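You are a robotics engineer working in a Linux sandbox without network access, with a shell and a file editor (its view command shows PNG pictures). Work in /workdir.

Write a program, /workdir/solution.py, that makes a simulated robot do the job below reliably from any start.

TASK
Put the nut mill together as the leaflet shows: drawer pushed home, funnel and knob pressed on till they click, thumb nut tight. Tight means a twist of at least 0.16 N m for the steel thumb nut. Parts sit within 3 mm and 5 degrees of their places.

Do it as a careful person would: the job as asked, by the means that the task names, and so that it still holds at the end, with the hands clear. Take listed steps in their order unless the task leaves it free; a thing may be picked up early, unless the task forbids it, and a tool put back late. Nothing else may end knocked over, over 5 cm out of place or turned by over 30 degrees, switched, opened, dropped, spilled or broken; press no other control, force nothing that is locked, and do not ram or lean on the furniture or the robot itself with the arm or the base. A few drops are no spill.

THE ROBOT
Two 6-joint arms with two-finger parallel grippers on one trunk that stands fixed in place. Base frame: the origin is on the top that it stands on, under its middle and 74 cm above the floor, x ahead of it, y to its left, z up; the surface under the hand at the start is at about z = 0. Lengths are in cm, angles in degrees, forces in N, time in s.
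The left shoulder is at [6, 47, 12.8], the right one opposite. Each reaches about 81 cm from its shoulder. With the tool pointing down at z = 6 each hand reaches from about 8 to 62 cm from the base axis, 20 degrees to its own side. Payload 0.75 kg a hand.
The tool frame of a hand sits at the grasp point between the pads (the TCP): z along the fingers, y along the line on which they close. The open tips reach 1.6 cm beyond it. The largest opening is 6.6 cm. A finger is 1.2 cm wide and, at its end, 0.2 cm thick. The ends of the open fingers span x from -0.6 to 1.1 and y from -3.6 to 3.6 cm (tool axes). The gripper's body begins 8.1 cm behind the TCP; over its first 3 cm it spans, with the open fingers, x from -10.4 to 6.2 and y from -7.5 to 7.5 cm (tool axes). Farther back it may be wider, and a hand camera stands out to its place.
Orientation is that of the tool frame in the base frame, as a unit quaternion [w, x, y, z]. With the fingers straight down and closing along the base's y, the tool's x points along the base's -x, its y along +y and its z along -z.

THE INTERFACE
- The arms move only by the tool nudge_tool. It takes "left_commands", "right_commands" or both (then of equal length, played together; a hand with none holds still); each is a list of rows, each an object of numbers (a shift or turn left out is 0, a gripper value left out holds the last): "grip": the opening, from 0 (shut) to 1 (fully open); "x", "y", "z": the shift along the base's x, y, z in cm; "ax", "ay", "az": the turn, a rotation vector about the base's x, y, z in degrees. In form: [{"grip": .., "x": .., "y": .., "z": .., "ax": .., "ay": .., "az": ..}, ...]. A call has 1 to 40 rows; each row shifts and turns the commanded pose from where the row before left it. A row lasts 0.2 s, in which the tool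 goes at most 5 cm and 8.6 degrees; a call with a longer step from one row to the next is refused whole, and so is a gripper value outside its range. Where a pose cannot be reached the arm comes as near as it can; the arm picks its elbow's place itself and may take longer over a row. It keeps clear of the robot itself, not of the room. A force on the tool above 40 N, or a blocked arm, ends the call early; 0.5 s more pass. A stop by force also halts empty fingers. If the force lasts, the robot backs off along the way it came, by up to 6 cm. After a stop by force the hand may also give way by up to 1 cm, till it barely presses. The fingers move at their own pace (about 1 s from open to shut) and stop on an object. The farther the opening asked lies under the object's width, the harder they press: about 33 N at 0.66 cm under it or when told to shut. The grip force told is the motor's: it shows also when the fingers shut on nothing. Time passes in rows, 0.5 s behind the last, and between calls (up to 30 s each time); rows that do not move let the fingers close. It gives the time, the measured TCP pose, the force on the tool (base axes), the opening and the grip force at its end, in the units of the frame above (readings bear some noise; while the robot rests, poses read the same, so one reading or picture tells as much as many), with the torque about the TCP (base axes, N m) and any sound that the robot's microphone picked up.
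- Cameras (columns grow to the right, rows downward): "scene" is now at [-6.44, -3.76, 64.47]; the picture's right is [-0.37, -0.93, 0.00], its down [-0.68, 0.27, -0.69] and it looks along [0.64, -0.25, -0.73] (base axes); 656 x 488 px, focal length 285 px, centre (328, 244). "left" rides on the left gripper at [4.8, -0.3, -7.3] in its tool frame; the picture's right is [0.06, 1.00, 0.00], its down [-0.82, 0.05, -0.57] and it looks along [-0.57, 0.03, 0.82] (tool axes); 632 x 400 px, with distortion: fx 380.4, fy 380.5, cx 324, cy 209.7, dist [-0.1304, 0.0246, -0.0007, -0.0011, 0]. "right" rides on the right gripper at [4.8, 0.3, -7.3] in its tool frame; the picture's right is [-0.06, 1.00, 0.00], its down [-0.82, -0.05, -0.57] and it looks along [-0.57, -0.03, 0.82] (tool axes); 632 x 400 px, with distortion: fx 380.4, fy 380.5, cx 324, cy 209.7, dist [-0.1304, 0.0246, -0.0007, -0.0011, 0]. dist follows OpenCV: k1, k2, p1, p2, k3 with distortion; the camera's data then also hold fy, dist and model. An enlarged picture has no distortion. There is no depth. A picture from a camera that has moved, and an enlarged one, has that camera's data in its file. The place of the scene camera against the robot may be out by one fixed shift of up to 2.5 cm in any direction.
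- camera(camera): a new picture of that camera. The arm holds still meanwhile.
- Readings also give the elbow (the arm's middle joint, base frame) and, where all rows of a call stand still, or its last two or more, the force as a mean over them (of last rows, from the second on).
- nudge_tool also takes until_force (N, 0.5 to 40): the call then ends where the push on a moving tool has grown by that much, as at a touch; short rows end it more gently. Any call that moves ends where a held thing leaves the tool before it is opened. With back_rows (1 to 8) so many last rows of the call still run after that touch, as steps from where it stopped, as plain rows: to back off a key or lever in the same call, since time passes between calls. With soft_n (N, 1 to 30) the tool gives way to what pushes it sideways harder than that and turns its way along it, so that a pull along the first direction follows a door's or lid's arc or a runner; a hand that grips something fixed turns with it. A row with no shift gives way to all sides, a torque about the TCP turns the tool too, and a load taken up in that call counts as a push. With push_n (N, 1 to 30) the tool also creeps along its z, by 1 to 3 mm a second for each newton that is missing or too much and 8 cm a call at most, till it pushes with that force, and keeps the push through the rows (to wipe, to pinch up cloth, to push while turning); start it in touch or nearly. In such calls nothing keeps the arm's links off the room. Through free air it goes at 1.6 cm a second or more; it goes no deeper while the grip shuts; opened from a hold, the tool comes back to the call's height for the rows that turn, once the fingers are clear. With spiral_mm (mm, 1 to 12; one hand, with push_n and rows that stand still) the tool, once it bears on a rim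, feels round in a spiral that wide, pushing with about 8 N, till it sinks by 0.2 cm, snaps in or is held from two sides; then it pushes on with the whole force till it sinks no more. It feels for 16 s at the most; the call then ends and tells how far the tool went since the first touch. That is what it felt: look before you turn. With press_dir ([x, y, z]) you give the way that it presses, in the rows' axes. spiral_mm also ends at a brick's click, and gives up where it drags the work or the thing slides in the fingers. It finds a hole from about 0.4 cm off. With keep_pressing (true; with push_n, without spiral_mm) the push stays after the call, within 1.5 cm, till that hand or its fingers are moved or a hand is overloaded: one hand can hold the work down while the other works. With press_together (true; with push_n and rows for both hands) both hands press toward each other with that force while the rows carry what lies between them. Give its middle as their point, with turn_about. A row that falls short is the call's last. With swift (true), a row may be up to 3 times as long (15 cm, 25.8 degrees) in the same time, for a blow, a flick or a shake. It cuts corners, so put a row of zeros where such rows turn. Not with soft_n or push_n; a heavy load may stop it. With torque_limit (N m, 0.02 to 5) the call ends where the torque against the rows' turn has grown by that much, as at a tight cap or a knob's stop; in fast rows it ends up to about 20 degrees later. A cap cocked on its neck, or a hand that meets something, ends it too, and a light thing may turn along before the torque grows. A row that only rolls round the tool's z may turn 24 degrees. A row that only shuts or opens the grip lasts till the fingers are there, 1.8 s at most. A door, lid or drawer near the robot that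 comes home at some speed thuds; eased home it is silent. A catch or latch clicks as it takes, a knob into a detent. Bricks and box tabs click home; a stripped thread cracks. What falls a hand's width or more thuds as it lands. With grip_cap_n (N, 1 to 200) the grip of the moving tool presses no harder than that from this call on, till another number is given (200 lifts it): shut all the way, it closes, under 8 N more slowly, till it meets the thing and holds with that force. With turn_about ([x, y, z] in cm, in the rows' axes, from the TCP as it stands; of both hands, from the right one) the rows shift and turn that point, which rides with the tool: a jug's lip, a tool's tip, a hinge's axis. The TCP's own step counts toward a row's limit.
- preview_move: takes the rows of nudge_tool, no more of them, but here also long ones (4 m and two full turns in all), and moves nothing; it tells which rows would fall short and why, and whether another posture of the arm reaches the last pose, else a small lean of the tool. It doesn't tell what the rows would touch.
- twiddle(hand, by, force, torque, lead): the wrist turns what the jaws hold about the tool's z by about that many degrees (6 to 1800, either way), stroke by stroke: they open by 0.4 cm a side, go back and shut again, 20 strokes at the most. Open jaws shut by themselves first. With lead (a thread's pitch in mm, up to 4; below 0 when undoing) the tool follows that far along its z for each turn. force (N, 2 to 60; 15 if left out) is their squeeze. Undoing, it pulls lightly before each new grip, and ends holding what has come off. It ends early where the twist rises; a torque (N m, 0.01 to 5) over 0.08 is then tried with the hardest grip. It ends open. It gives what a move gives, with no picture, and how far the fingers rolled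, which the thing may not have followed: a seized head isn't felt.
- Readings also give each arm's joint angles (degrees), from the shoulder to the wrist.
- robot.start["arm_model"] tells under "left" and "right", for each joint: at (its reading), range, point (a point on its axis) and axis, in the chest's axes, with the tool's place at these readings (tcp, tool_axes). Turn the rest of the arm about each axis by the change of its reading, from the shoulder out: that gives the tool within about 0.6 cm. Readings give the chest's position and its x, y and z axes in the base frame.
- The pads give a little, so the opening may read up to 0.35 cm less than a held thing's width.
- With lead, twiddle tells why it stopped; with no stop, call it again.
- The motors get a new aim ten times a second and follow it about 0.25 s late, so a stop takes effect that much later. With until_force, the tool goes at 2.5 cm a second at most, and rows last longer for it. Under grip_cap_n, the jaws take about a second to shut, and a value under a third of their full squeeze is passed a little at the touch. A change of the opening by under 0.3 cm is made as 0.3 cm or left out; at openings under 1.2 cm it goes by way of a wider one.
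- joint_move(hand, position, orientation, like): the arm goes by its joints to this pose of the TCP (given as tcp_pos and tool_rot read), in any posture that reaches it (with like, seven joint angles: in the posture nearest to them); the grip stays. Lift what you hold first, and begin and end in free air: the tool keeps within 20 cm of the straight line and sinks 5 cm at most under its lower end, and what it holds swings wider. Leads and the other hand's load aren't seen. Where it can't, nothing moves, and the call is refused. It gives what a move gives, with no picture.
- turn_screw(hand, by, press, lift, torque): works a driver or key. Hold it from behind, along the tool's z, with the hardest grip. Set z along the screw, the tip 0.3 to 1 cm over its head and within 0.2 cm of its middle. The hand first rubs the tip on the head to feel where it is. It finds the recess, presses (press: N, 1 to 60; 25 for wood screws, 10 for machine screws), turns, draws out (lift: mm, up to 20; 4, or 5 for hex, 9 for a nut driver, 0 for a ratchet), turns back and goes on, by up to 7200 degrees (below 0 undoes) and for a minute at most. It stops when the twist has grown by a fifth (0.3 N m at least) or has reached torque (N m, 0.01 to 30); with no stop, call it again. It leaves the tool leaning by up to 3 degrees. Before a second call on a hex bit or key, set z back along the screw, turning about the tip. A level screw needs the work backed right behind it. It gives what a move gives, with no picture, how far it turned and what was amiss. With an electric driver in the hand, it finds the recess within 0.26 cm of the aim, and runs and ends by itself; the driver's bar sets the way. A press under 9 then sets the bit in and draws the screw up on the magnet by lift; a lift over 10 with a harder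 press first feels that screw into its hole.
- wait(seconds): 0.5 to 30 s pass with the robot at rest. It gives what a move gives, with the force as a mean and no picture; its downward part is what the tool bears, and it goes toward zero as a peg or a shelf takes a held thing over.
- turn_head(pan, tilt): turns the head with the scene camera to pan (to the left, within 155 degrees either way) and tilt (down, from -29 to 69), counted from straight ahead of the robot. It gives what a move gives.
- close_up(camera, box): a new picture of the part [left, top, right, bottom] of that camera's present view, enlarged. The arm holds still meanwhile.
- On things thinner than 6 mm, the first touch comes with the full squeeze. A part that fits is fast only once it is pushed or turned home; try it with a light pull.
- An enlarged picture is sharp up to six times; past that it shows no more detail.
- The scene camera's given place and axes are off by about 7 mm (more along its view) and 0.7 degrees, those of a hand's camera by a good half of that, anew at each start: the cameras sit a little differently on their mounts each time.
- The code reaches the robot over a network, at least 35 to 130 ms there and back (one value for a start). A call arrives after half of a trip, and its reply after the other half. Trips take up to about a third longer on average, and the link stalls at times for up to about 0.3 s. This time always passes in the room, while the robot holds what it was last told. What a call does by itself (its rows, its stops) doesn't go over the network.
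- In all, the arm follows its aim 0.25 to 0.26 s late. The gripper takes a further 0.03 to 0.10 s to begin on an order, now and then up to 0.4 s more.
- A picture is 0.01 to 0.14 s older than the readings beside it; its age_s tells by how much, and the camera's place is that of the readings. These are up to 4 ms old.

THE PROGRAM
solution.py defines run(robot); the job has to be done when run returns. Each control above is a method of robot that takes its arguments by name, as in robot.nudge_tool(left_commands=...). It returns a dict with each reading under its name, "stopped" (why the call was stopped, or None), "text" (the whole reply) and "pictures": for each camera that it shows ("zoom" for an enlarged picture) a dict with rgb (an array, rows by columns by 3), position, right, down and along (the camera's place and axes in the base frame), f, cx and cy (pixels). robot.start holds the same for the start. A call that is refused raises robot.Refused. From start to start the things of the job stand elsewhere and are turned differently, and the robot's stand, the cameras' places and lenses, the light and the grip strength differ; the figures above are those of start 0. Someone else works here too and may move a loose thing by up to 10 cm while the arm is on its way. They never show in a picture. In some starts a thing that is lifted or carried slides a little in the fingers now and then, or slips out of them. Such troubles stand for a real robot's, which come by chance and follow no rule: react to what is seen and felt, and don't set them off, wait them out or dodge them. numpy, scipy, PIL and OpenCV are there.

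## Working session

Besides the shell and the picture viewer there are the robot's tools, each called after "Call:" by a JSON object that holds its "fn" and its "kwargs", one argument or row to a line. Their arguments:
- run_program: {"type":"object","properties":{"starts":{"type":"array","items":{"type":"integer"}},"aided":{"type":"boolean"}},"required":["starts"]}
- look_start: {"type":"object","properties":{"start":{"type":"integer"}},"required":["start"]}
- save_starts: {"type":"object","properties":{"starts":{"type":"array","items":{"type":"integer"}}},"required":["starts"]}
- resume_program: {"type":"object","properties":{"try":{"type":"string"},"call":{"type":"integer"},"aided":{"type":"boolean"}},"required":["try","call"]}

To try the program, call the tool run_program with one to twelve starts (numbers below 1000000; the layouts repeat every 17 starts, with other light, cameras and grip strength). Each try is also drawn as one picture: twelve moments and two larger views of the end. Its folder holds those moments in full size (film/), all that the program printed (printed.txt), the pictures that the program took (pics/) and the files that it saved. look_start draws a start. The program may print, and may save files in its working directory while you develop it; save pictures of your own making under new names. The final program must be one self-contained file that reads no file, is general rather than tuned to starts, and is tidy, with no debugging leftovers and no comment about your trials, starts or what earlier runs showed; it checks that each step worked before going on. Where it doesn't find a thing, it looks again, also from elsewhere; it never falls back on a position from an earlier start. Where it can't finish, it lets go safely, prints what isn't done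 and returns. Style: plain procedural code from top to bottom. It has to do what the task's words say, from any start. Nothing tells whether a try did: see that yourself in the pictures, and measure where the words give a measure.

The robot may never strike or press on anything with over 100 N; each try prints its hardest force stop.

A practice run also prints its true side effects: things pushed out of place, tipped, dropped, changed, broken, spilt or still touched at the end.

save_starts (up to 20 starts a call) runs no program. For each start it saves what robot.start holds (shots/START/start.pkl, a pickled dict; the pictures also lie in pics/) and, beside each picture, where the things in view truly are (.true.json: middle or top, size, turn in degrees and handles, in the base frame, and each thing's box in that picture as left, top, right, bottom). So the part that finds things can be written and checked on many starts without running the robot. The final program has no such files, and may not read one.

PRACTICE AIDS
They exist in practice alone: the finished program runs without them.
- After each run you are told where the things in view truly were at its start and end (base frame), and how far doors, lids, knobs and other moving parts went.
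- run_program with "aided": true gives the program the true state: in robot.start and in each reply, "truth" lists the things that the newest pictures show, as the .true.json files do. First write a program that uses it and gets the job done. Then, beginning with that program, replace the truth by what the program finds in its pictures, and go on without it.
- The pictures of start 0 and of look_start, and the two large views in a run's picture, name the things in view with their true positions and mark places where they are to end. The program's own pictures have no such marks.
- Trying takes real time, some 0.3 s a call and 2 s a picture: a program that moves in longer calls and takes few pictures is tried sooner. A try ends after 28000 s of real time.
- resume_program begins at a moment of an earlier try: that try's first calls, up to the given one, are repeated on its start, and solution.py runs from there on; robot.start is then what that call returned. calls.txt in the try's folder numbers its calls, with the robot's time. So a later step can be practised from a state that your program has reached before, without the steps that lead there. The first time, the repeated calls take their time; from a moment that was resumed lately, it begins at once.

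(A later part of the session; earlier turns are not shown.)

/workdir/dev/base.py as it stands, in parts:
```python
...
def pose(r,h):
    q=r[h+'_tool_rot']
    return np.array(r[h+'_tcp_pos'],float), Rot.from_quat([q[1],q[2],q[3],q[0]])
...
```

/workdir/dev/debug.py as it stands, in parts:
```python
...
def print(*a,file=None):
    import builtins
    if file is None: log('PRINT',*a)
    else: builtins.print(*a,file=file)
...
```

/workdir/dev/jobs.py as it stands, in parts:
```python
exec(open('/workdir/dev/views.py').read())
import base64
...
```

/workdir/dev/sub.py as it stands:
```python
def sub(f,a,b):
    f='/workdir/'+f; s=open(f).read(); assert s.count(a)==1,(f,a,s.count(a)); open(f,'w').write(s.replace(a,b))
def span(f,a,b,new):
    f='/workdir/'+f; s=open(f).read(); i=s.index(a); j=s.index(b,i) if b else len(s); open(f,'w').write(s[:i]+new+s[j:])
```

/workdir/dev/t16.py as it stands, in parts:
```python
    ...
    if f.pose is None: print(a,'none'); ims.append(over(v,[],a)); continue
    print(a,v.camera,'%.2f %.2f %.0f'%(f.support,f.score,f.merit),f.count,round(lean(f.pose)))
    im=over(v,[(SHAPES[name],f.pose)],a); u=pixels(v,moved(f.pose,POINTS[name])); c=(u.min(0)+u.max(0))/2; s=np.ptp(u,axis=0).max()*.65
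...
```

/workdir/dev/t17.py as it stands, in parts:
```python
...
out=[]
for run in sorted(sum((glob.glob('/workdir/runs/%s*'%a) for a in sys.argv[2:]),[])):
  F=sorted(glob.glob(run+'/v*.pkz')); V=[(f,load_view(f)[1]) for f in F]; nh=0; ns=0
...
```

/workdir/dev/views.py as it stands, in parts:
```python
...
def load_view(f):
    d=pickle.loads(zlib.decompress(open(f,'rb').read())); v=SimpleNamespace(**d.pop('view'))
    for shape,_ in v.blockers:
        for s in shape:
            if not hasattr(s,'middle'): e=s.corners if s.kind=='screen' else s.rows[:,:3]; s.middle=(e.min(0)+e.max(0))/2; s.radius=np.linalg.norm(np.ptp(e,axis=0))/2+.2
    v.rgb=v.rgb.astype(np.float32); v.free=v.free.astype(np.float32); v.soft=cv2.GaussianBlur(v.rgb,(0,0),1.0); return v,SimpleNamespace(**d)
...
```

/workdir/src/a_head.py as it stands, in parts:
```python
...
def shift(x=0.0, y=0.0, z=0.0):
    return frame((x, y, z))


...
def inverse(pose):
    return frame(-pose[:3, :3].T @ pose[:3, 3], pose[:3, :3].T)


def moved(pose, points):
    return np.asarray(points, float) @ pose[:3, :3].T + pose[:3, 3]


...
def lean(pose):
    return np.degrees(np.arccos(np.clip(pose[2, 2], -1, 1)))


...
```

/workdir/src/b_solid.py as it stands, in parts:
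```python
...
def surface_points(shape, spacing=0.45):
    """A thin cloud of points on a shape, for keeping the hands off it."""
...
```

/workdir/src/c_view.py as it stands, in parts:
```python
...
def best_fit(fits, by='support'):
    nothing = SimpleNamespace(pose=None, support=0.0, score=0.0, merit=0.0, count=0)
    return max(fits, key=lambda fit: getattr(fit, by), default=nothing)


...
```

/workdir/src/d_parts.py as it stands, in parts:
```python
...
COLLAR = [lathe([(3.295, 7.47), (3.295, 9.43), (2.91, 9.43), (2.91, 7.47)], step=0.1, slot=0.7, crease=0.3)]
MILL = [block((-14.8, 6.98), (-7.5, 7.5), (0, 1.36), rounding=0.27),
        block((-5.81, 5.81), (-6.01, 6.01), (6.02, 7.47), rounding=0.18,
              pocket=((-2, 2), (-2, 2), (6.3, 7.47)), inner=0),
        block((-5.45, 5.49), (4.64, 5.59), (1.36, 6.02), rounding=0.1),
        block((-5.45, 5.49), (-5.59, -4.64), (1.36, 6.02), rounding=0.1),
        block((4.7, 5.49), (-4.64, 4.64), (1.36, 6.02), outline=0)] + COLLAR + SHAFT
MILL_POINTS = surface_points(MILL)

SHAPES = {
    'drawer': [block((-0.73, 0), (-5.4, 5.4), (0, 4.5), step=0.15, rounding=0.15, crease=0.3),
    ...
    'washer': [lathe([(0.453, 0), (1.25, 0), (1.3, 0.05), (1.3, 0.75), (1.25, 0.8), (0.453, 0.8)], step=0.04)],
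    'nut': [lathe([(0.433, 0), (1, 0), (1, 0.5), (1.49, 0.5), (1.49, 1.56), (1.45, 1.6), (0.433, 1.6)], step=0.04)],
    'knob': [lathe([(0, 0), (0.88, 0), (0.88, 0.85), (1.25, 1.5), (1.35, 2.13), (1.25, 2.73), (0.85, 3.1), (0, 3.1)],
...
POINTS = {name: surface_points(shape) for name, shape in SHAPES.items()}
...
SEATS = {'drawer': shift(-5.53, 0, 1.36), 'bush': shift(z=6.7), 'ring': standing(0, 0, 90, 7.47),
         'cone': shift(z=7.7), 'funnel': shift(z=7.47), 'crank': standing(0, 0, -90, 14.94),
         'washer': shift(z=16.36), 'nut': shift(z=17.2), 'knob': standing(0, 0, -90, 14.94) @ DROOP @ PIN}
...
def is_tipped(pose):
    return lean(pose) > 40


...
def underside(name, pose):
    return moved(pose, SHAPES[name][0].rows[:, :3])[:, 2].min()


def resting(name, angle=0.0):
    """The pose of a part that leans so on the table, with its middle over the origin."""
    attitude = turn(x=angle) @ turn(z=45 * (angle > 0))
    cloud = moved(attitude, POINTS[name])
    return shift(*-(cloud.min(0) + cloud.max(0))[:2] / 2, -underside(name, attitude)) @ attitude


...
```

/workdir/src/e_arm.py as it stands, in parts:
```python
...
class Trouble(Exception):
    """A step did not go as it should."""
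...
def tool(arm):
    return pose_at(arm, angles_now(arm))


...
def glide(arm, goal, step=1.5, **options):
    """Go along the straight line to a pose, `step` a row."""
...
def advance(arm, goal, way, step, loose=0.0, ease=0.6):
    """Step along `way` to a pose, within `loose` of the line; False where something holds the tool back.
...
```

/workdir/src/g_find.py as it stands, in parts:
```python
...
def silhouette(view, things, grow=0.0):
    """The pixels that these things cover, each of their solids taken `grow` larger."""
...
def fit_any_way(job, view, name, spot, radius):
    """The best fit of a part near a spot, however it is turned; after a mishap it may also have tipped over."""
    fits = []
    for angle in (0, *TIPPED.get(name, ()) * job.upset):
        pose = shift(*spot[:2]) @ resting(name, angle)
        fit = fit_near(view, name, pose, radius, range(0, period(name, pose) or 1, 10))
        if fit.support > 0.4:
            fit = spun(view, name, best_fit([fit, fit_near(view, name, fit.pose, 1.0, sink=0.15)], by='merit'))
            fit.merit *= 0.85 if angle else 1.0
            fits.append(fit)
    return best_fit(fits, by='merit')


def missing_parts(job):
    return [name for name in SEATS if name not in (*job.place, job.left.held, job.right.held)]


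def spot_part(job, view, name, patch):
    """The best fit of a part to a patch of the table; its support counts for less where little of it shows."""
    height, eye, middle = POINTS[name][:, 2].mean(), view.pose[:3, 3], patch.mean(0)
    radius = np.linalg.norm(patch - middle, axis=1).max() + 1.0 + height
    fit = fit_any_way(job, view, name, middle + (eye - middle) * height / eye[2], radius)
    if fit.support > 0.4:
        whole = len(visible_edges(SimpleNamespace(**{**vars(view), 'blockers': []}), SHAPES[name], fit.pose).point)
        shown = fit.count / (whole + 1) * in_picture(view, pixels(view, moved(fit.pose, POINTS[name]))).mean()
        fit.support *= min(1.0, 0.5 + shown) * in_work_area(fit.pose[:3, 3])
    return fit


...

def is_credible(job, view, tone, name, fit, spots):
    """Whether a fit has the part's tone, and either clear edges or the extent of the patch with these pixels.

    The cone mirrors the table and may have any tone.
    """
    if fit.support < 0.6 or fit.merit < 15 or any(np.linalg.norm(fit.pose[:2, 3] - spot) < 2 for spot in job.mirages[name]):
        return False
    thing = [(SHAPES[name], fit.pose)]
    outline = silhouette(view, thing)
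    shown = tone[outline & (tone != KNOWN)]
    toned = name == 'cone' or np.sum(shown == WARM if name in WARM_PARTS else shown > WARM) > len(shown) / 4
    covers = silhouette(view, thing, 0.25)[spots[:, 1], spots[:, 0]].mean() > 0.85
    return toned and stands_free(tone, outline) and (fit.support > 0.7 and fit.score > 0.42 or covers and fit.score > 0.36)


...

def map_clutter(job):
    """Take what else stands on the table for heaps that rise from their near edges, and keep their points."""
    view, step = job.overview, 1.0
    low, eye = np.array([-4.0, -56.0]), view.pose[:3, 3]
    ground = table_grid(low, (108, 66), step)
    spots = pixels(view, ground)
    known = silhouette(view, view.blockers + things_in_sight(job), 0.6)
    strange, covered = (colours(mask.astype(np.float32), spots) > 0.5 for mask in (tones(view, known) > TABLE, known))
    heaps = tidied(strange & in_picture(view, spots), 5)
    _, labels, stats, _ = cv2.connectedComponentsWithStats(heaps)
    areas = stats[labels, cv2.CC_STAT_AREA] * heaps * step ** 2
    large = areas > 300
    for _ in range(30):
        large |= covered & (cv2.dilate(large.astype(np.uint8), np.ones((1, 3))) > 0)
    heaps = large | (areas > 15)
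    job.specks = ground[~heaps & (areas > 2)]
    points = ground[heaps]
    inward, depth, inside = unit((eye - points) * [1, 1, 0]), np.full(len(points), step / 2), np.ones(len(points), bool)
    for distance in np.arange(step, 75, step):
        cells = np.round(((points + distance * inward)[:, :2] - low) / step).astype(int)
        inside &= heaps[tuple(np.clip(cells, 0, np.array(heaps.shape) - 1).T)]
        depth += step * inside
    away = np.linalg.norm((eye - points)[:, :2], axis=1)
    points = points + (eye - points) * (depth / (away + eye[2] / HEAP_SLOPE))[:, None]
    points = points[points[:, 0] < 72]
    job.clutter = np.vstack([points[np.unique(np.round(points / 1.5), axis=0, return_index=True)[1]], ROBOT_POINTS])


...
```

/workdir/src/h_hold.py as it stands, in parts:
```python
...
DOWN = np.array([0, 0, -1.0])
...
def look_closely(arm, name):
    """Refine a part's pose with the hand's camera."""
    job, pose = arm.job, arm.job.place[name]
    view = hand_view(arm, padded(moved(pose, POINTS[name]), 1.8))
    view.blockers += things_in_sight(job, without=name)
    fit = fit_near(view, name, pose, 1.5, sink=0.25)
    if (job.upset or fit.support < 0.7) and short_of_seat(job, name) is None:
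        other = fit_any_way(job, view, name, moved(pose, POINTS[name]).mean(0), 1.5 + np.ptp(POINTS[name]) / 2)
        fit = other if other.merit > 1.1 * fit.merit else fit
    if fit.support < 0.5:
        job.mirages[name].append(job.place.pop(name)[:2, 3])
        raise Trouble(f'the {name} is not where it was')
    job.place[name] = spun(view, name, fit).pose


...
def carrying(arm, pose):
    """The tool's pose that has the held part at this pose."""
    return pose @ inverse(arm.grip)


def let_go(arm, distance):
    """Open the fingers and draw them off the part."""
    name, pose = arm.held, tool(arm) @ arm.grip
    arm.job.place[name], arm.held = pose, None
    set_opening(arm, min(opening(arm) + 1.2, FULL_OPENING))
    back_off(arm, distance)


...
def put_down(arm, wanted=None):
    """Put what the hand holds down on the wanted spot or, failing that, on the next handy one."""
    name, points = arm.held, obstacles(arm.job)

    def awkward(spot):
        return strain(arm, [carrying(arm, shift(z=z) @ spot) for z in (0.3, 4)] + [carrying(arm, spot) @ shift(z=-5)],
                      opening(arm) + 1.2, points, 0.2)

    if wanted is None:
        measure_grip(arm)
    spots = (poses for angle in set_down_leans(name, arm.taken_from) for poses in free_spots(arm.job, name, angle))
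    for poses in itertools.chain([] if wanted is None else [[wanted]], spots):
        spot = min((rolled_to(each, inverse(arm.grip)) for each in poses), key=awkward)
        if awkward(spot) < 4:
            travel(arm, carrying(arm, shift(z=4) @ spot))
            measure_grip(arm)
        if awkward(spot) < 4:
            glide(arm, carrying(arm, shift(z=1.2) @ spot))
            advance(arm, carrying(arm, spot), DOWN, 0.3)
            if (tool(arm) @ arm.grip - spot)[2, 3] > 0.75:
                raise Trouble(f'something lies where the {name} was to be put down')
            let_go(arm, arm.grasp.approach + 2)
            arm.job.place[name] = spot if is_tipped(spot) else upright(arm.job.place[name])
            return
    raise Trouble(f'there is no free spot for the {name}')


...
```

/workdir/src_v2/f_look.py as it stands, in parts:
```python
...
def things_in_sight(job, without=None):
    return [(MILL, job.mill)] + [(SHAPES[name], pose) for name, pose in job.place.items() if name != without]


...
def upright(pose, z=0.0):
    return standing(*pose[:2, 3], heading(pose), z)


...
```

```bash
cd /workdir; python3 - <<'E'
exec(open('dev/sub.py').read())
sub('src/d_parts.py',"(1, 0.5), (1.49, 0.5), (1.49, 1.56), (1.45, 1.6), (0.433, 1.6)]","(1, 0.5), (1.475, 0.5), (1.475, 1.6), (0.433, 1.6)]")
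sub('src/g_find.py',"""    if fit.support < 0.6 or fit.merit < 15 or any(np.linalg.norm(fit.pose[:2, 3] - spot) < 2 for spot in job.mirages[name]):""","""    if fit.support < 0.6 or fit.merit < 15 or is_mirage(job, name, fit.pose):""")
sub('src/g_find.py',"def is_credible(",'''def is_mirage(job, name, pose):
    """Whether a hand has twice looked for the part there in vain."""
    return sum(np.linalg.norm(pose[:2, 3] - spot) < 2 for spot in job.mirages[name]) >= 2


def is_credible(''')
sub('src/g_find.py',"pose = shift(*spot[:2]) @ resting(name, angle)","pose = shift(*spot) @ resting(name, angle)")
sub('src/g_find.py',"""The best fit of a part near a spot, however""","""The best fit of a part that rests near a spot, however""")
sub('src/g_find.py',"fit_any_way(job, view, name, middle + (eye - middle) * height / eye[2], radius)","fit_any_way(job, view, name, middle + (eye - middle) * [1, 1, 0] * height / eye[2], radius)")
sub('src/h_hold.py',"""        other = fit_any_way(job, view, name, moved(pose, POINTS[name]).mean(0), 1.5 + np.ptp(POINTS[name]) / 2)
""","""        spot = *moved(pose, POINTS[name]).mean(0)[:2], underside(name, pose)
        other = fit_any_way(job, view, name, spot, 1.5 + np.ptp(POINTS[name]) / 2)
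""")
span('src/h_hold.py',"            glide(arm, carrying(arm, shift(z=1.2) @ spot))","    raise Trouble(f'there is no free spot","""            if advance(arm, carrying(arm, shift(z=1.0) @ spot), DOWN, 1.0):
                advance(arm, carrying(arm, spot), DOWN, 0.3)
            if (tool(arm) @ arm.grip - spot)[2, 3] < 0.75:
                let_go(arm, arm.grasp.approach + 2)
                arm.job.place[name] = spot if is_tipped(spot) else upright(arm.job.place[name])
                return
            glide(arm, shift(z=5) @ tool(arm))
            arm.job.specks = np.vstack([arm.job.specks, moved(spot, POINTS[name])])
""")
sub('src/g_find.py',"def map_clutter(job):",'''def spot_on_mill(job, view):
    """Look for the missing parts on the mill's foot and top, where they may have fallen."""
    things = things_in_sight(job)
    view.blockers, view.free = view.blockers + things, view.free * ~silhouette(view, things[1:] + [(COLLAR, job.mill)], 0.1)
    for name in missing_parts(job):
        fits = []
        for middle, half in LEDGES:
            for side in (-0.5, 0.5):
                fit = fit_any_way(job, view, name, moved(job.mill, middle + half * [0, side, 0]), half[0] + 1)
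                if fit.support > 0.7 and not is_mirage(job, name, fit.pose):
                    centre = moved(inverse(job.mill) @ fit.pose, POINTS[name]).mean(0)
                    fits += [fit] * bool(np.all(np.abs(centre - middle)[:2] < half[:2]))
        fit = best_fit(fits, by='merit')
        DBGF.append((name,fit))
        if fit.score > 0.48 and fit.merit > 25:
            job.place[name] = fit.pose


def map_clutter(job):''')
sub('src/d_parts.py',"MILL_POINTS = surface_points(MILL)\n","MILL_POINTS = surface_points(MILL)\nLEDGES = np.array([[(-10.2, 0, 1.36), (4.8, 7.5, 0)], [(0, 0, 7.47), (5.8, 6.0, 0)]])  # middle and half size\n")
E
cat > dev/t19.py <<'E'
exec(open('/workdir/dev/views.py').read())
for run in sorted(sum((glob.glob('/workdir/runs/%s*'%a) for a in sys.argv[1:]),[])):
  done=set()
  for f in sorted(glob.glob(run+'/v*.pkz')):
    v,d=load_view(f)
    if d.kind!='seat' or d.name in done or d.name=='knob': continue
    done.add(d.name); order=list(SEATS); nxt=order[order.index(d.name)+1]
    place=dict(d.place); place.pop(nxt,None); v.blockers=[]; DBGF=[]
    job=SimpleNamespace(mill=d.mill,place=place,fitted=[],left=SimpleNamespace(held=None),right=SimpleNamespace(held=None),upset=True,mirages=defaultdict(list))
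    t=time.time(); spot_on_mill(job,v)
    for n,ft in DBGF:
        if ft.pose is not None: print(run[-10:],v.id,n,'%.2f %.2f %.0f'%(ft.support,ft.score,ft.merit),moved(inverse(d.mill),ft.pose[:3,3]),round(lean(ft.pose)),'TAKEN'*(n in job.place),'%.0fs'%(time.time()-t),flush=True)
E
export OMP_NUM_THREADS=1 OPENBLAS_NUM_THREADS=1; (python3 dev/t19.py 030_start1 > /tmp/a.txt 2>&1 &  python3 dev/t19.py 029_start{2,3,4,5,6,8} > /tmp/b.txt 2>&1; wait; cat /tmp/a.txt /tmp/b.txt)
```

```text
029_start6 81 bush 1.00 0.79 13 [ 5.63 -2.42  8.27] 90  4s
```

```bash
cd /workdir && ls && ls src dev && wc -l src/* && cat dev/mk.sh && grep -n "DBGF" -r src
```

```text
__pycache__
dev
pics
runs
shots
solution.py
src
src_v1
src_v2
start0
dev:
base.py
cal.pkl
cal0.py
calls.py
debug.py
e1.py
e10.py
e11.py
e12.py
e13.py
e2.py
e3.py
e4.py
e5.py
e6.py
e7.py
e8.py
e9.py
fb.py
fb2.py
fb3.py
fe.py
ff.py
ff2.py
fp.py
hooks.py
jobs.py
kin.py
lay.py
lg.sh
load.py
mk.sh
ml.py
mont.py
ov.py
parts.py
plan2.py
plan_test.py
plot.py
pts.py
res.sh
slips.py
sm.sh
sub.py
sv.py
t1.py
t10.py
t11.py
t12.py
t13.py
t14.py
t15.py
t16.py
t17.py
t18.py
t19.py
t2.py
t3.py
t4.py
t5.py
t6.py
t7.py
t8.py
t9.py
views.py
vis.py

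src:
a_head.py
b_solid.py
c_view.py
d_parts.py
e_arm.py
f_look.py
g_find.py
h_hold.py
i_fit.py
j_main.py
    81 src/a_head.py
   191 src/b_solid.py
   147 src/c_view.py
   184 src/d_parts.py
   332 src/e_arm.py
   241 src/f_look.py
   286 src/g_find.py
   289 src/h_hold.py
   260 src/i_fit.py
   189 src/j_main.py
  2200 total
#!/bin/bash
cd /workdir; cat src/*.py > solution.py; for f in "$@"; do cat dev/$f.py >> solution.py; done; python3 -m py_compile solution.py && wc -l solution.py
src/g_find.py:190:        DBGF.append((name,fit))
```

```bash
cd /workdir && cat src/a_head* src/b_* src/c_*
```

```text
"""Assemble the nut mill: drawer, bush, ring, cone, funnel, crank, washer, thumb nut, knob.

Lengths are in cm and poses are 4x4 matrices. Every part is described by a small
solid model whose edges are fitted to the pictures.
"""
import itertools
from collections import defaultdict
from types import SimpleNamespace

import cv2
import numpy as np
from scipy import ndimage
from scipy.optimize import least_squares
from scipy.spatial import KDTree
from scipy.spatial.transform import Rotation


# ---------------------------------------------------------------- geometry

def frame(at=(0, 0, 0), rot=None):
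    pose = np.eye(4)
    pose[:3, 3] = at
    if rot is not None:
        pose[:3, :3] = rot
    return pose


def shift(x=0.0, y=0.0, z=0.0):
    return frame((x, y, z))


def turn(x=0.0, y=0.0, z=0.0):
    """The pose that turns by this rotation vector, in degrees."""
    return frame(rot=cv2.Rodrigues(np.radians([float(x), float(y), float(z)]))[0])


def motion(step):
    """Six numbers (shift, rotation vector in degrees) as a pose."""
    return shift(*step[:3]) @ turn(*step[3:])


def numbers(pose):
    return np.r_[pose[:3, 3], Rotation.from_matrix(pose[:3, :3]).as_rotvec(degrees=True)]


def inverse(pose):
    return frame(-pose[:3, :3].T @ pose[:3, 3], pose[:3, :3].T)


def moved(pose, points):
    return np.asarray(points, float) @ pose[:3, :3].T + pose[:3, 3]


def unit(vectors):
    return vectors / (np.linalg.norm(vectors, axis=-1, keepdims=True) + 1e-12)


def dot(a, b):
    return np.einsum('...i,...i', a, b)


def wrap(angle, period=360.0):
    return (angle + period / 2) % period - period / 2


def heading(pose):
    return np.degrees(np.arctan2(pose[1, 0], pose[0, 0]))


def lean(pose):
    return np.degrees(np.arccos(np.clip(pose[2, 2], -1, 1)))


def pose_gap(one, other):
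    """The distance between two poses, with ten degrees counted as a centimetre."""
    return np.linalg.norm(numbers(inverse(one) @ other) * [1, 1, 1, 0.1, 0.1, 0.1])


def standing(x, y, yaw=0.0, z=0.0):
    return shift(x, y, z) @ turn(z=yaw)


# ---------------------------------------------------------------- solid models
# An edge sample is a row: point, tangent, the normals of the two faces that meet
# there, the radius of the rounding, and its weights as an outline and as a crease.

def edge_rows(points, tangent, first, second, *rest):
    columns = [np.broadcast_to(part, points.shape) for part in (points, tangent, first, second)]
    return np.hstack(columns + [np.tile(rest, (len(points), 1))])


def box_edges(low, high, side, step, *rest):
    rows, axes = [], np.eye(3)
    for along in range(3):
        a, b = (along + 1) % 3, (along + 2) % 3
        count = max(2, round((high[along] - low[along]) / step))
        for sa, sb in itertools.product((-1, 1), repeat=2):
            points = np.zeros((count, 3))
            points[:, along] = np.linspace(low[along], high[along], count + 2)[1:-1]
            points[:, a] = high[a] if sa > 0 else low[a]
            points[:, b] = high[b] if sb > 0 else low[b]
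            first = sa * axes[a] * (1 if a == 2 else side)
            second = sb * axes[b] * (1 if b == 2 else side)
            if side > 0 or along == 2 or (sa if a == 2 else sb) > 0:
                rows.append(edge_rows(points, axes[along], first, second, *rest))
    return np.vstack(rows)


def make_solid(kind, extent, place=None, **fields):
    """A piece of a shape, with a ball round the points that span it."""
    middle = (extent.min(0) + extent.max(0)) / 2
    return SimpleNamespace(kind=kind, middle=middle, radius=np.linalg.norm(extent - middle, axis=1).max() + 0.2,
                           place=np.eye(4) if place is None else place, **fields)


def block(x, y, z, step=0.3, rounding=0.0, outline=1.0, crease=0.0, pocket=None, inner=1.0):
    """A box, with an optional box-shaped pocket that is open upward."""
    low, high = np.array([x, y, z], float).T
    rows = box_edges(low, high, 1, step, rounding, outline, crease)
    if pocket is not None:
        pocket = np.array(pocket, float).T
        rows = np.vstack([rows, box_edges(*pocket, -1, step, rounding, inner * outline, inner * crease)])
    return make_solid('block', np.array([low, high]), low=low, high=high, pocket=pocket, rows=rows)


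def lathe(profile, step=0.15, place=None, outline=1.0, crease=1.0, sides=1.0, slot=0.0):
    """A turned solid. The profile (radius, height) runs up the outside and down the inside."""
    profile = np.array(profile, float)
    run = np.roll(profile, -1, 0) - profile
    normals = unit(np.c_[run[:, 1], -run[:, 0]])
    rows = []
    for (radius, z), before, after in zip(profile, np.roll(normals, 1, 0), normals):
        if radius > 0:
            angles = np.linspace(0, 2 * np.pi, 4 * round(radius * 1.6 / step + 1), endpoint=False)
            out = np.c_[np.cos(angles), np.sin(angles), 0 * angles]
            first, second = (out * n[0] + [0, 0, n[1]] for n in (before, after))
            sharp = crease * (before @ after < 0.8 and before[0] * after[1] > before[1] * after[0])
            rows.append(edge_rows(out * radius + [0, 0, z], np.cross([0, 0, 1], out),
                                  first, second, 0.0, outline, sharp))
    rows = np.vstack(rows)
    return make_solid('lathe', rows[:, :3], place, profile=profile, run=run, normals=normals, step=step, sides=sides,
                      slot=slot, rows=rows[np.abs(rows[:, 0]) >= slot])


def wire(points, weight=1.0):
    """An edge that is drawn through these points and hides nothing."""
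    points = np.asarray(points, float)
    rows = edge_rows(points, unit(np.gradient(points, axis=0)), 0.0, 0.0, 0.0, weight, weight)
    return make_solid('wire', points, rows=rows)


def circle(radius, z, step=0.05, weight=1.0):
    angles = np.arange(0, 2 * np.pi, step / radius)
    return wire(np.c_[radius * np.cos(angles), radius * np.sin(angles), z + 0 * angles], weight)


def screen(*corners):
    """A triangle that hides what lies behind it and has no edges of its own."""
    return make_solid('screen', np.array(corners), corners=np.array(corners))


def placed(shape, pose):
    return [SimpleNamespace(**{**vars(solid), 'place': pose @ solid.place}) for solid in shape]


def side_lines(solid, eye):
    """Where the sight lines graze the flanks of a turned solid."""
    rows = []
    for (radius, z), run, normal in zip(solid.profile, solid.run, solid.normals):
        if normal[0] > 0.05:
            cosine = (radius - normal[1] * (eye[2] - z) / normal[0]) / (np.hypot(*eye[:2]) + 1e-9)
            share = np.linspace(0, 1, round(np.hypot(*run) / solid.step) + 3)[1:-1, None]
            for side in (-1, 1):
                angle = np.arctan2(eye[1], eye[0]) + side * np.arccos(np.clip(cosine, -1, 1))
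                out, up = np.array([np.cos(angle), np.sin(angle), 0]), np.array([0, 0, 1.0])
                along, face = out * run[0] + up * run[1], out * normal[0] + up * normal[1]
                weight = solid.sides * (abs(cosine) < 0.98 and abs(radius * out[0]) >= solid.slot)
                rows.append(edge_rows(out * radius + up * z + share * along, unit(along),
                                      face, face, 0.0, weight, weight))
    return rows


def slab_span(low, high, origin, ray):
    ray = np.where(np.abs(ray) < 1e-9, 1e-9, ray)
    one, two = (low - origin) / ray, (high - origin) / ray
    return np.maximum(np.minimum(one, two).max(1), 0), np.minimum(np.maximum(one, two).min(1), 1)


def blocks_sight(solid, points, eye):
    """Which of the points the solid hides from the eye (both in its shape's frame)."""
    back = inverse(solid.place)
    origin = moved(back, points)
    ray = moved(back, eye) - origin
    if solid.kind == 'screen':
        corner, (one, two) = solid.corners[0], solid.corners[1:] - solid.corners[0]
        basis = np.linalg.inv([one, two, np.cross(one, two)])
        origin, ray = (origin - corner) @ basis, ray @ basis
        t = -origin[:, 2] / (ray[:, 2] + 1e-12)
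        u, v = (origin[:, :2] + t[:, None] * ray[:, :2]).T
        return (t > 0) & (t < 1) & (u >= 0) & (v >= 0) & (u + v <= 1)
    if solid.kind == 'block':
        enter, leave = slab_span(solid.low, solid.high, origin, ray)
        hit = enter < leave
        if solid.pocket is not None:
            first, last = slab_span(solid.pocket[0] - 1e-3, solid.pocket[1] + 1e-3, origin, ray)
            hit &= (first > enter) | (last < leave)
        return hit
    hit = np.zeros(len(origin), bool)
    for (radius, z), (wider, higher) in zip(solid.profile, solid.run):
        if radius == 0 and wider == 0:
            continue
        higher = higher if abs(higher) > 1e-3 else 1e-3
        r0, r1 = radius + wider / higher * (origin[:, 2] - z), wider / higher * ray[:, 2]
        a = dot(ray[:, :2], ray[:, :2]) - r1 * r1
        b = dot(origin[:, :2], ray[:, :2]) - r0 * r1
        square = b * b - a * (dot(origin[:, :2], origin[:, :2]) - r0 * r0)
        for sign in (-1, 1):
            t = (-b + sign * np.sqrt(np.maximum(square, 0))) / (a + 1e-12)
            share = (origin[:, 2] + t * ray[:, 2] - z) / higher
            hit |= ((square > 0) & (t > 0) & (t < 1) & (share >= 0) & (share <= 1)
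                    & (np.abs(origin[:, 0] + t * ray[:, 0]) >= solid.slot))
    return hit


def hidden(things, points, eye):
    """Which points lie behind one of the things, given as (shape, pose)."""
    mask = np.zeros(len(points), bool)
    for shape, pose in things:
        back = inverse(pose)
        local, local_eye = moved(back, points), moved(back, eye)
        sights = unit(local - local_eye)
        for solid in shape:
            to_middle = moved(solid.place, solid.middle) - local_eye
            along = sights @ to_middle
            near = (along * along > to_middle @ to_middle - solid.radius ** 2) & (along > -solid.radius)
            if solid.kind != 'wire' and near.any():
                mask[near] |= blocks_sight(solid, local[near], local_eye)
    return mask


def all_edges(shape, eye):
    """Points, tangents, weights and probes (just off the surface) of a shape's edges."""
    found = []
    for solid in shape:
        local = moved(inverse(solid.place), eye)
        rows = np.vstack([solid.rows] + (side_lines(solid, local) if solid.kind == 'lathe' else []))
        point, tangent, first, second = (rows[:, i:i + 3] for i in (0, 3, 6, 9))
        rounding, outline, crease = rows[:, 12:].T
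        sight, between = local - point, unit(first + second)
        faces = (dot(first, sight) > -1e-6).astype(int) + (dot(second, sight) > -1e-6)
        across = unit(np.cross(tangent, sight))
        across *= np.sign(dot(across, between))[:, None]
        outward = np.where(faces[:, None] == 1, across, between)
        seen = point + rounding[:, None] * (outward - between / (dot(between, first)[:, None] + 1e-9))
        found.append((moved(solid.place, seen), tangent @ solid.place[:3, :3].T,
                      outline * (faces == 1) + crease * (faces == 2),
                      moved(solid.place, point + 0.02 * (between + unit(sight)))))
    return [np.concatenate(column) for column in zip(*found)]


def surface_points(shape, spacing=0.45):
    """A thin cloud of points on a shape, for keeping the hands off it."""
    clouds = []
    for solid in shape:
        rows = [solid.rows]
        if solid.kind == 'lathe':
            for angle in range(0, 180, 10):
                rows += side_lines(solid, 1e3 * turn(z=angle)[:3, 0])
        clouds.append(moved(solid.place, np.vstack(rows)[:, :3]))
    cloud = np.vstack(clouds)
    cloud = cloud[np.argsort(-cloud[:, 2])]
    return cloud[np.unique(np.round(cloud / spacing), axis=0, return_index=True)[1]]

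# ---------------------------------------------------------------- pictures

def make_view(picture):
    rotation = Rotation.from_matrix(np.c_[picture['right'], picture['down'], picture['along']])
    rgb = np.asarray(picture['rgb'], np.float32)
    return SimpleNamespace(
        rgb=rgb, soft=cv2.GaussianBlur(rgb, (0, 0), 1.0), size=np.array(rgb.shape[1::-1]),
        pose=frame(picture['position'], rotation.as_matrix()), blockers=[],
        free=np.ones(rgb.shape[:2], np.float32),
        focal=np.array([picture['f'], picture.get('fy', picture['f'])]),
        centre=np.array([picture['cx'], picture['cy']]) - 0.5, dist=picture.get('dist'))


def pixels(view, points, camera=None):
    local = moved(inverse(view.pose if camera is None else camera), points)
    flat = np.clip(local[..., :2] / np.maximum(local[..., 2:], 1e-3), -1.6, 1.6)
    if view.dist is not None:
        k1, k2, p1, p2, k3 = view.dist
        x, y = flat[..., 0], flat[..., 1]
        r2 = x * x + y * y
        gain = 1 + r2 * (k1 + r2 * (k2 + r2 * k3))
        flat = np.stack([x * gain + 2 * p1 * x * y + p2 * (r2 + 2 * x * x),
                         y * gain + p1 * (r2 + 2 * y * y) + 2 * p2 * x * y], -1)
    return flat * view.focal + view.centre


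def in_picture(view, spots, margin=4):
    return np.all((spots > margin) & (spots < view.size - 1 - margin), axis=-1)


def colours(image, spots):
    """The image's values at these spots, interpolated."""
    grid = np.asarray(spots, np.float32).reshape(len(spots), -1, 2)
    values = cv2.remap(image, grid, None, cv2.INTER_LINEAR, borderMode=cv2.BORDER_REPLICATE)
    return values.reshape(spots.shape[:-1] + image.shape[2:])


def visible_edges(view, shape, pose, gap=3.0):
    """The edge samples of a shape that this view should show, some pixels apart."""
    eye = view.pose[:3, 3]
    point, tangent, weight, probe = all_edges(shape, moved(inverse(pose), eye))
    spots = pixels(view, moved(pose, point))
    index = np.flatnonzero((weight > 0) & in_picture(view, spots))
    index = index[~hidden([(shape, pose)] + view.blockers, moved(pose, probe[index]), eye)]
    index = index[np.unique(np.round(spots[index] / gap) @ [1, 10000], return_index=True)[1]]
    along = unit(pixels(view, moved(pose, point[index] + 0.01 * tangent[index])) - spots[index])
    return SimpleNamespace(view=view, index=index, point=point[index], weight=weight[index],
                           spots=spots[index], normal=along[:, ::-1] * [1, -1])


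def find_edges(edges, reach):
    """Along each sample's normal: the offsets and clearness of the three best colour steps."""
    offsets = np.arange(-reach - 2, reach + 3.0)
    along = edges.normal[:, ::-1] * [1, -1]
    line = edges.spots[:, None] + offsets[:, None] * edges.normal[:, None]
    strip = sum(colours(edges.view.soft, line + side * along[:, None]) for side in (-2, 0, 2)) / 3
    step = np.linalg.norm(strip[:, 2:] - strip[:, :-2], axis=2)
    before, peak, after = step[:, :-2], step[:, 1:-1], step[:, 2:]
    clear = peak / (peak + 6 + 0.08 * strip[:, 2:-2].mean(2))
    clear *= (peak > before) & (peak >= after) & (peak > 0.25 * peak.max(1, keepdims=True))
    clear = np.clip((clear - 0.2) / 0.6, 0, 1)
    where = offsets[2:-2] + 0.5 * (before - after) / np.minimum(before - 2 * peak + after, -1e-6)
    best = np.argsort(-clear, axis=1)[:, :3]
    edges.offsets, edges.clear = np.take_along_axis(where, best, 1), np.take_along_axis(clear, best, 1)


def misfit(edges, spots, spread):
    """For each sample, the distance to the likeliest colour step and the trust in it."""
    miss = dot(spots - edges.spots, edges.normal)[:, None] - edges.offsets
    trust = edges.clear / (1 + (miss / spread) ** 2) ** 2
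    pick = np.arange(len(miss)), trust.argmax(1)
    return miss[pick], trust[pick]


def fit_shape(views, shape, pose, slack, reaches=(10, 5, 3), about=None, first=None):
    """Refine an expected pose on the edges in the views, beginning at the pose `first`.

    slack is the doubt along and about the axes of the frame `about` (else the shape's own).
    The result's support is the share of the shape's edges that the pictures bear out. Its score
    also weighs how clearly they show, and its merit how many they are.
    """
    slack, free, probe = np.asarray(slack, float), np.flatnonzero(slack), 1e-3
    about = pose if about is None else about
    local = inverse(about) @ pose
    result = SimpleNamespace(pose=pose if first is None else first, support=0.0, score=0.0, merit=0.0, count=0)
    state = numbers(inverse(about) @ result.pose @ inverse(local))
    prior = np.diag(slack[free] ** -2.0)
    for reach in reaches:
        sets = [visible_edges(view, shape, result.pose) for view in views]
        sets = [edges for edges in sets if len(edges.point) > 5]
        if not sets:
            break
        for edges in sets:
            find_edges(edges, reach)
        weight = np.concatenate([edges.weight for edges in sets])
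        normal = np.concatenate([edges.normal for edges in sets])
        for spread in np.geomspace(reach / 2, max(reach / 5, 0.8), 4):
            poses = [about @ motion(state + nudge) @ local for nudge in [0, *(probe * np.eye(6)[free])]]
            spots = [[pixels(edges.view, moved(each, edges.point)) for edges in sets] for each in poses]
            miss, trust = np.hstack([misfit(edges, at, spread) for edges, at in zip(sets, spots[0])])
            slope = np.stack([dot(np.vstack(at) - np.vstack(spots[0]), normal) / probe for at in spots[1:]], 1)
            pull = slope.T * trust * weight / (4 * spread ** 2)
            result.know = pull @ slope + prior
            state[free] -= np.linalg.solve(result.know, pull @ miss + prior @ state[free])
        result.pose, result.count = about @ motion(state) @ local, len(weight)
        result.support = np.sum(weight * (np.abs(miss) < 1.5) * (trust > 0.02)) / weight.sum()
        trust = np.concatenate([misfit(edges, at, 1.5)[1] for edges, at in zip(sets, spots[0])])
        result.score, result.merit = weight @ trust / weight.sum(), weight @ (trust - 0.2)
    return result


def best_fit(fits, by='support'):
    nothing = SimpleNamespace(pose=None, support=0.0, score=0.0, merit=0.0, count=0)
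    return max(fits, key=lambda fit: getattr(fit, by), default=nothing)


def edge_field(view, shrink):
    """Per pixel of a reduced picture, the direction of the colour step as a doubled angle."""
    small = cv2.resize(view.rgb, None, fx=1 / shrink, fy=1 / shrink, interpolation=cv2.INTER_AREA)
    small = cv2.GaussianBlur(small, (0, 0), 0.8)
    gx, gy = (cv2.Sobel(small, cv2.CV_32F, *order, scale=0.25) for order in ((1, 0), (0, 1)))
    field = np.dstack([dot(gx, gx) - dot(gy, gy), 2 * dot(gx, gy)])
    power = dot(gx, gx) + dot(gy, gy)
    field /= (power + (6 + 0.1 * small.mean(2)) ** 2)[..., None]
    field *= cv2.resize(view.free, field.shape[1::-1])[..., None]
    return cv2.GaussianBlur(field, (0, 0), 1.0)


def slide_search(view, shape, poses, radius, shrink=2, keep=3):
    """Slide each pose's outline over the picture: the best (score, pose, pixel shift) found."""
    reach = int(radius / shrink) + 1
    field = np.pad(edge_field(view, shrink), ((reach, reach), (reach, reach), (0, 0)))
    found = []
    for pose in poses:
        edges = visible_edges(view, shape, pose, gap=2.0 * shrink)
        score = np.zeros((2 * reach + 1, 2 * reach + 1), np.float32)
        nx, ny = edges.normal.T
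        cells = np.round((edges.spots + 0.5) / shrink - 0.5).astype(int)
        for (x, y), a, b in zip(cells, edges.weight * (nx * nx - ny * ny), edges.weight * 2 * nx * ny):
            window = field[y:y + 2 * reach + 1, x:x + 2 * reach + 1]
            score += float(a) * window[..., 0] + float(b) * window[..., 1]
        score /= edges.weight.sum() + 5
        rows, columns = np.nonzero(score >= cv2.dilate(score, np.ones((5, 5))))
        for i in np.argsort(-score[rows, columns])[:keep]:
            found.append((score[rows[i], columns[i]], pose, shrink * np.array([columns[i] - reach, rows[i] - reach])))
    return sorted(found, key=lambda item: -item[0])[:keep]
```

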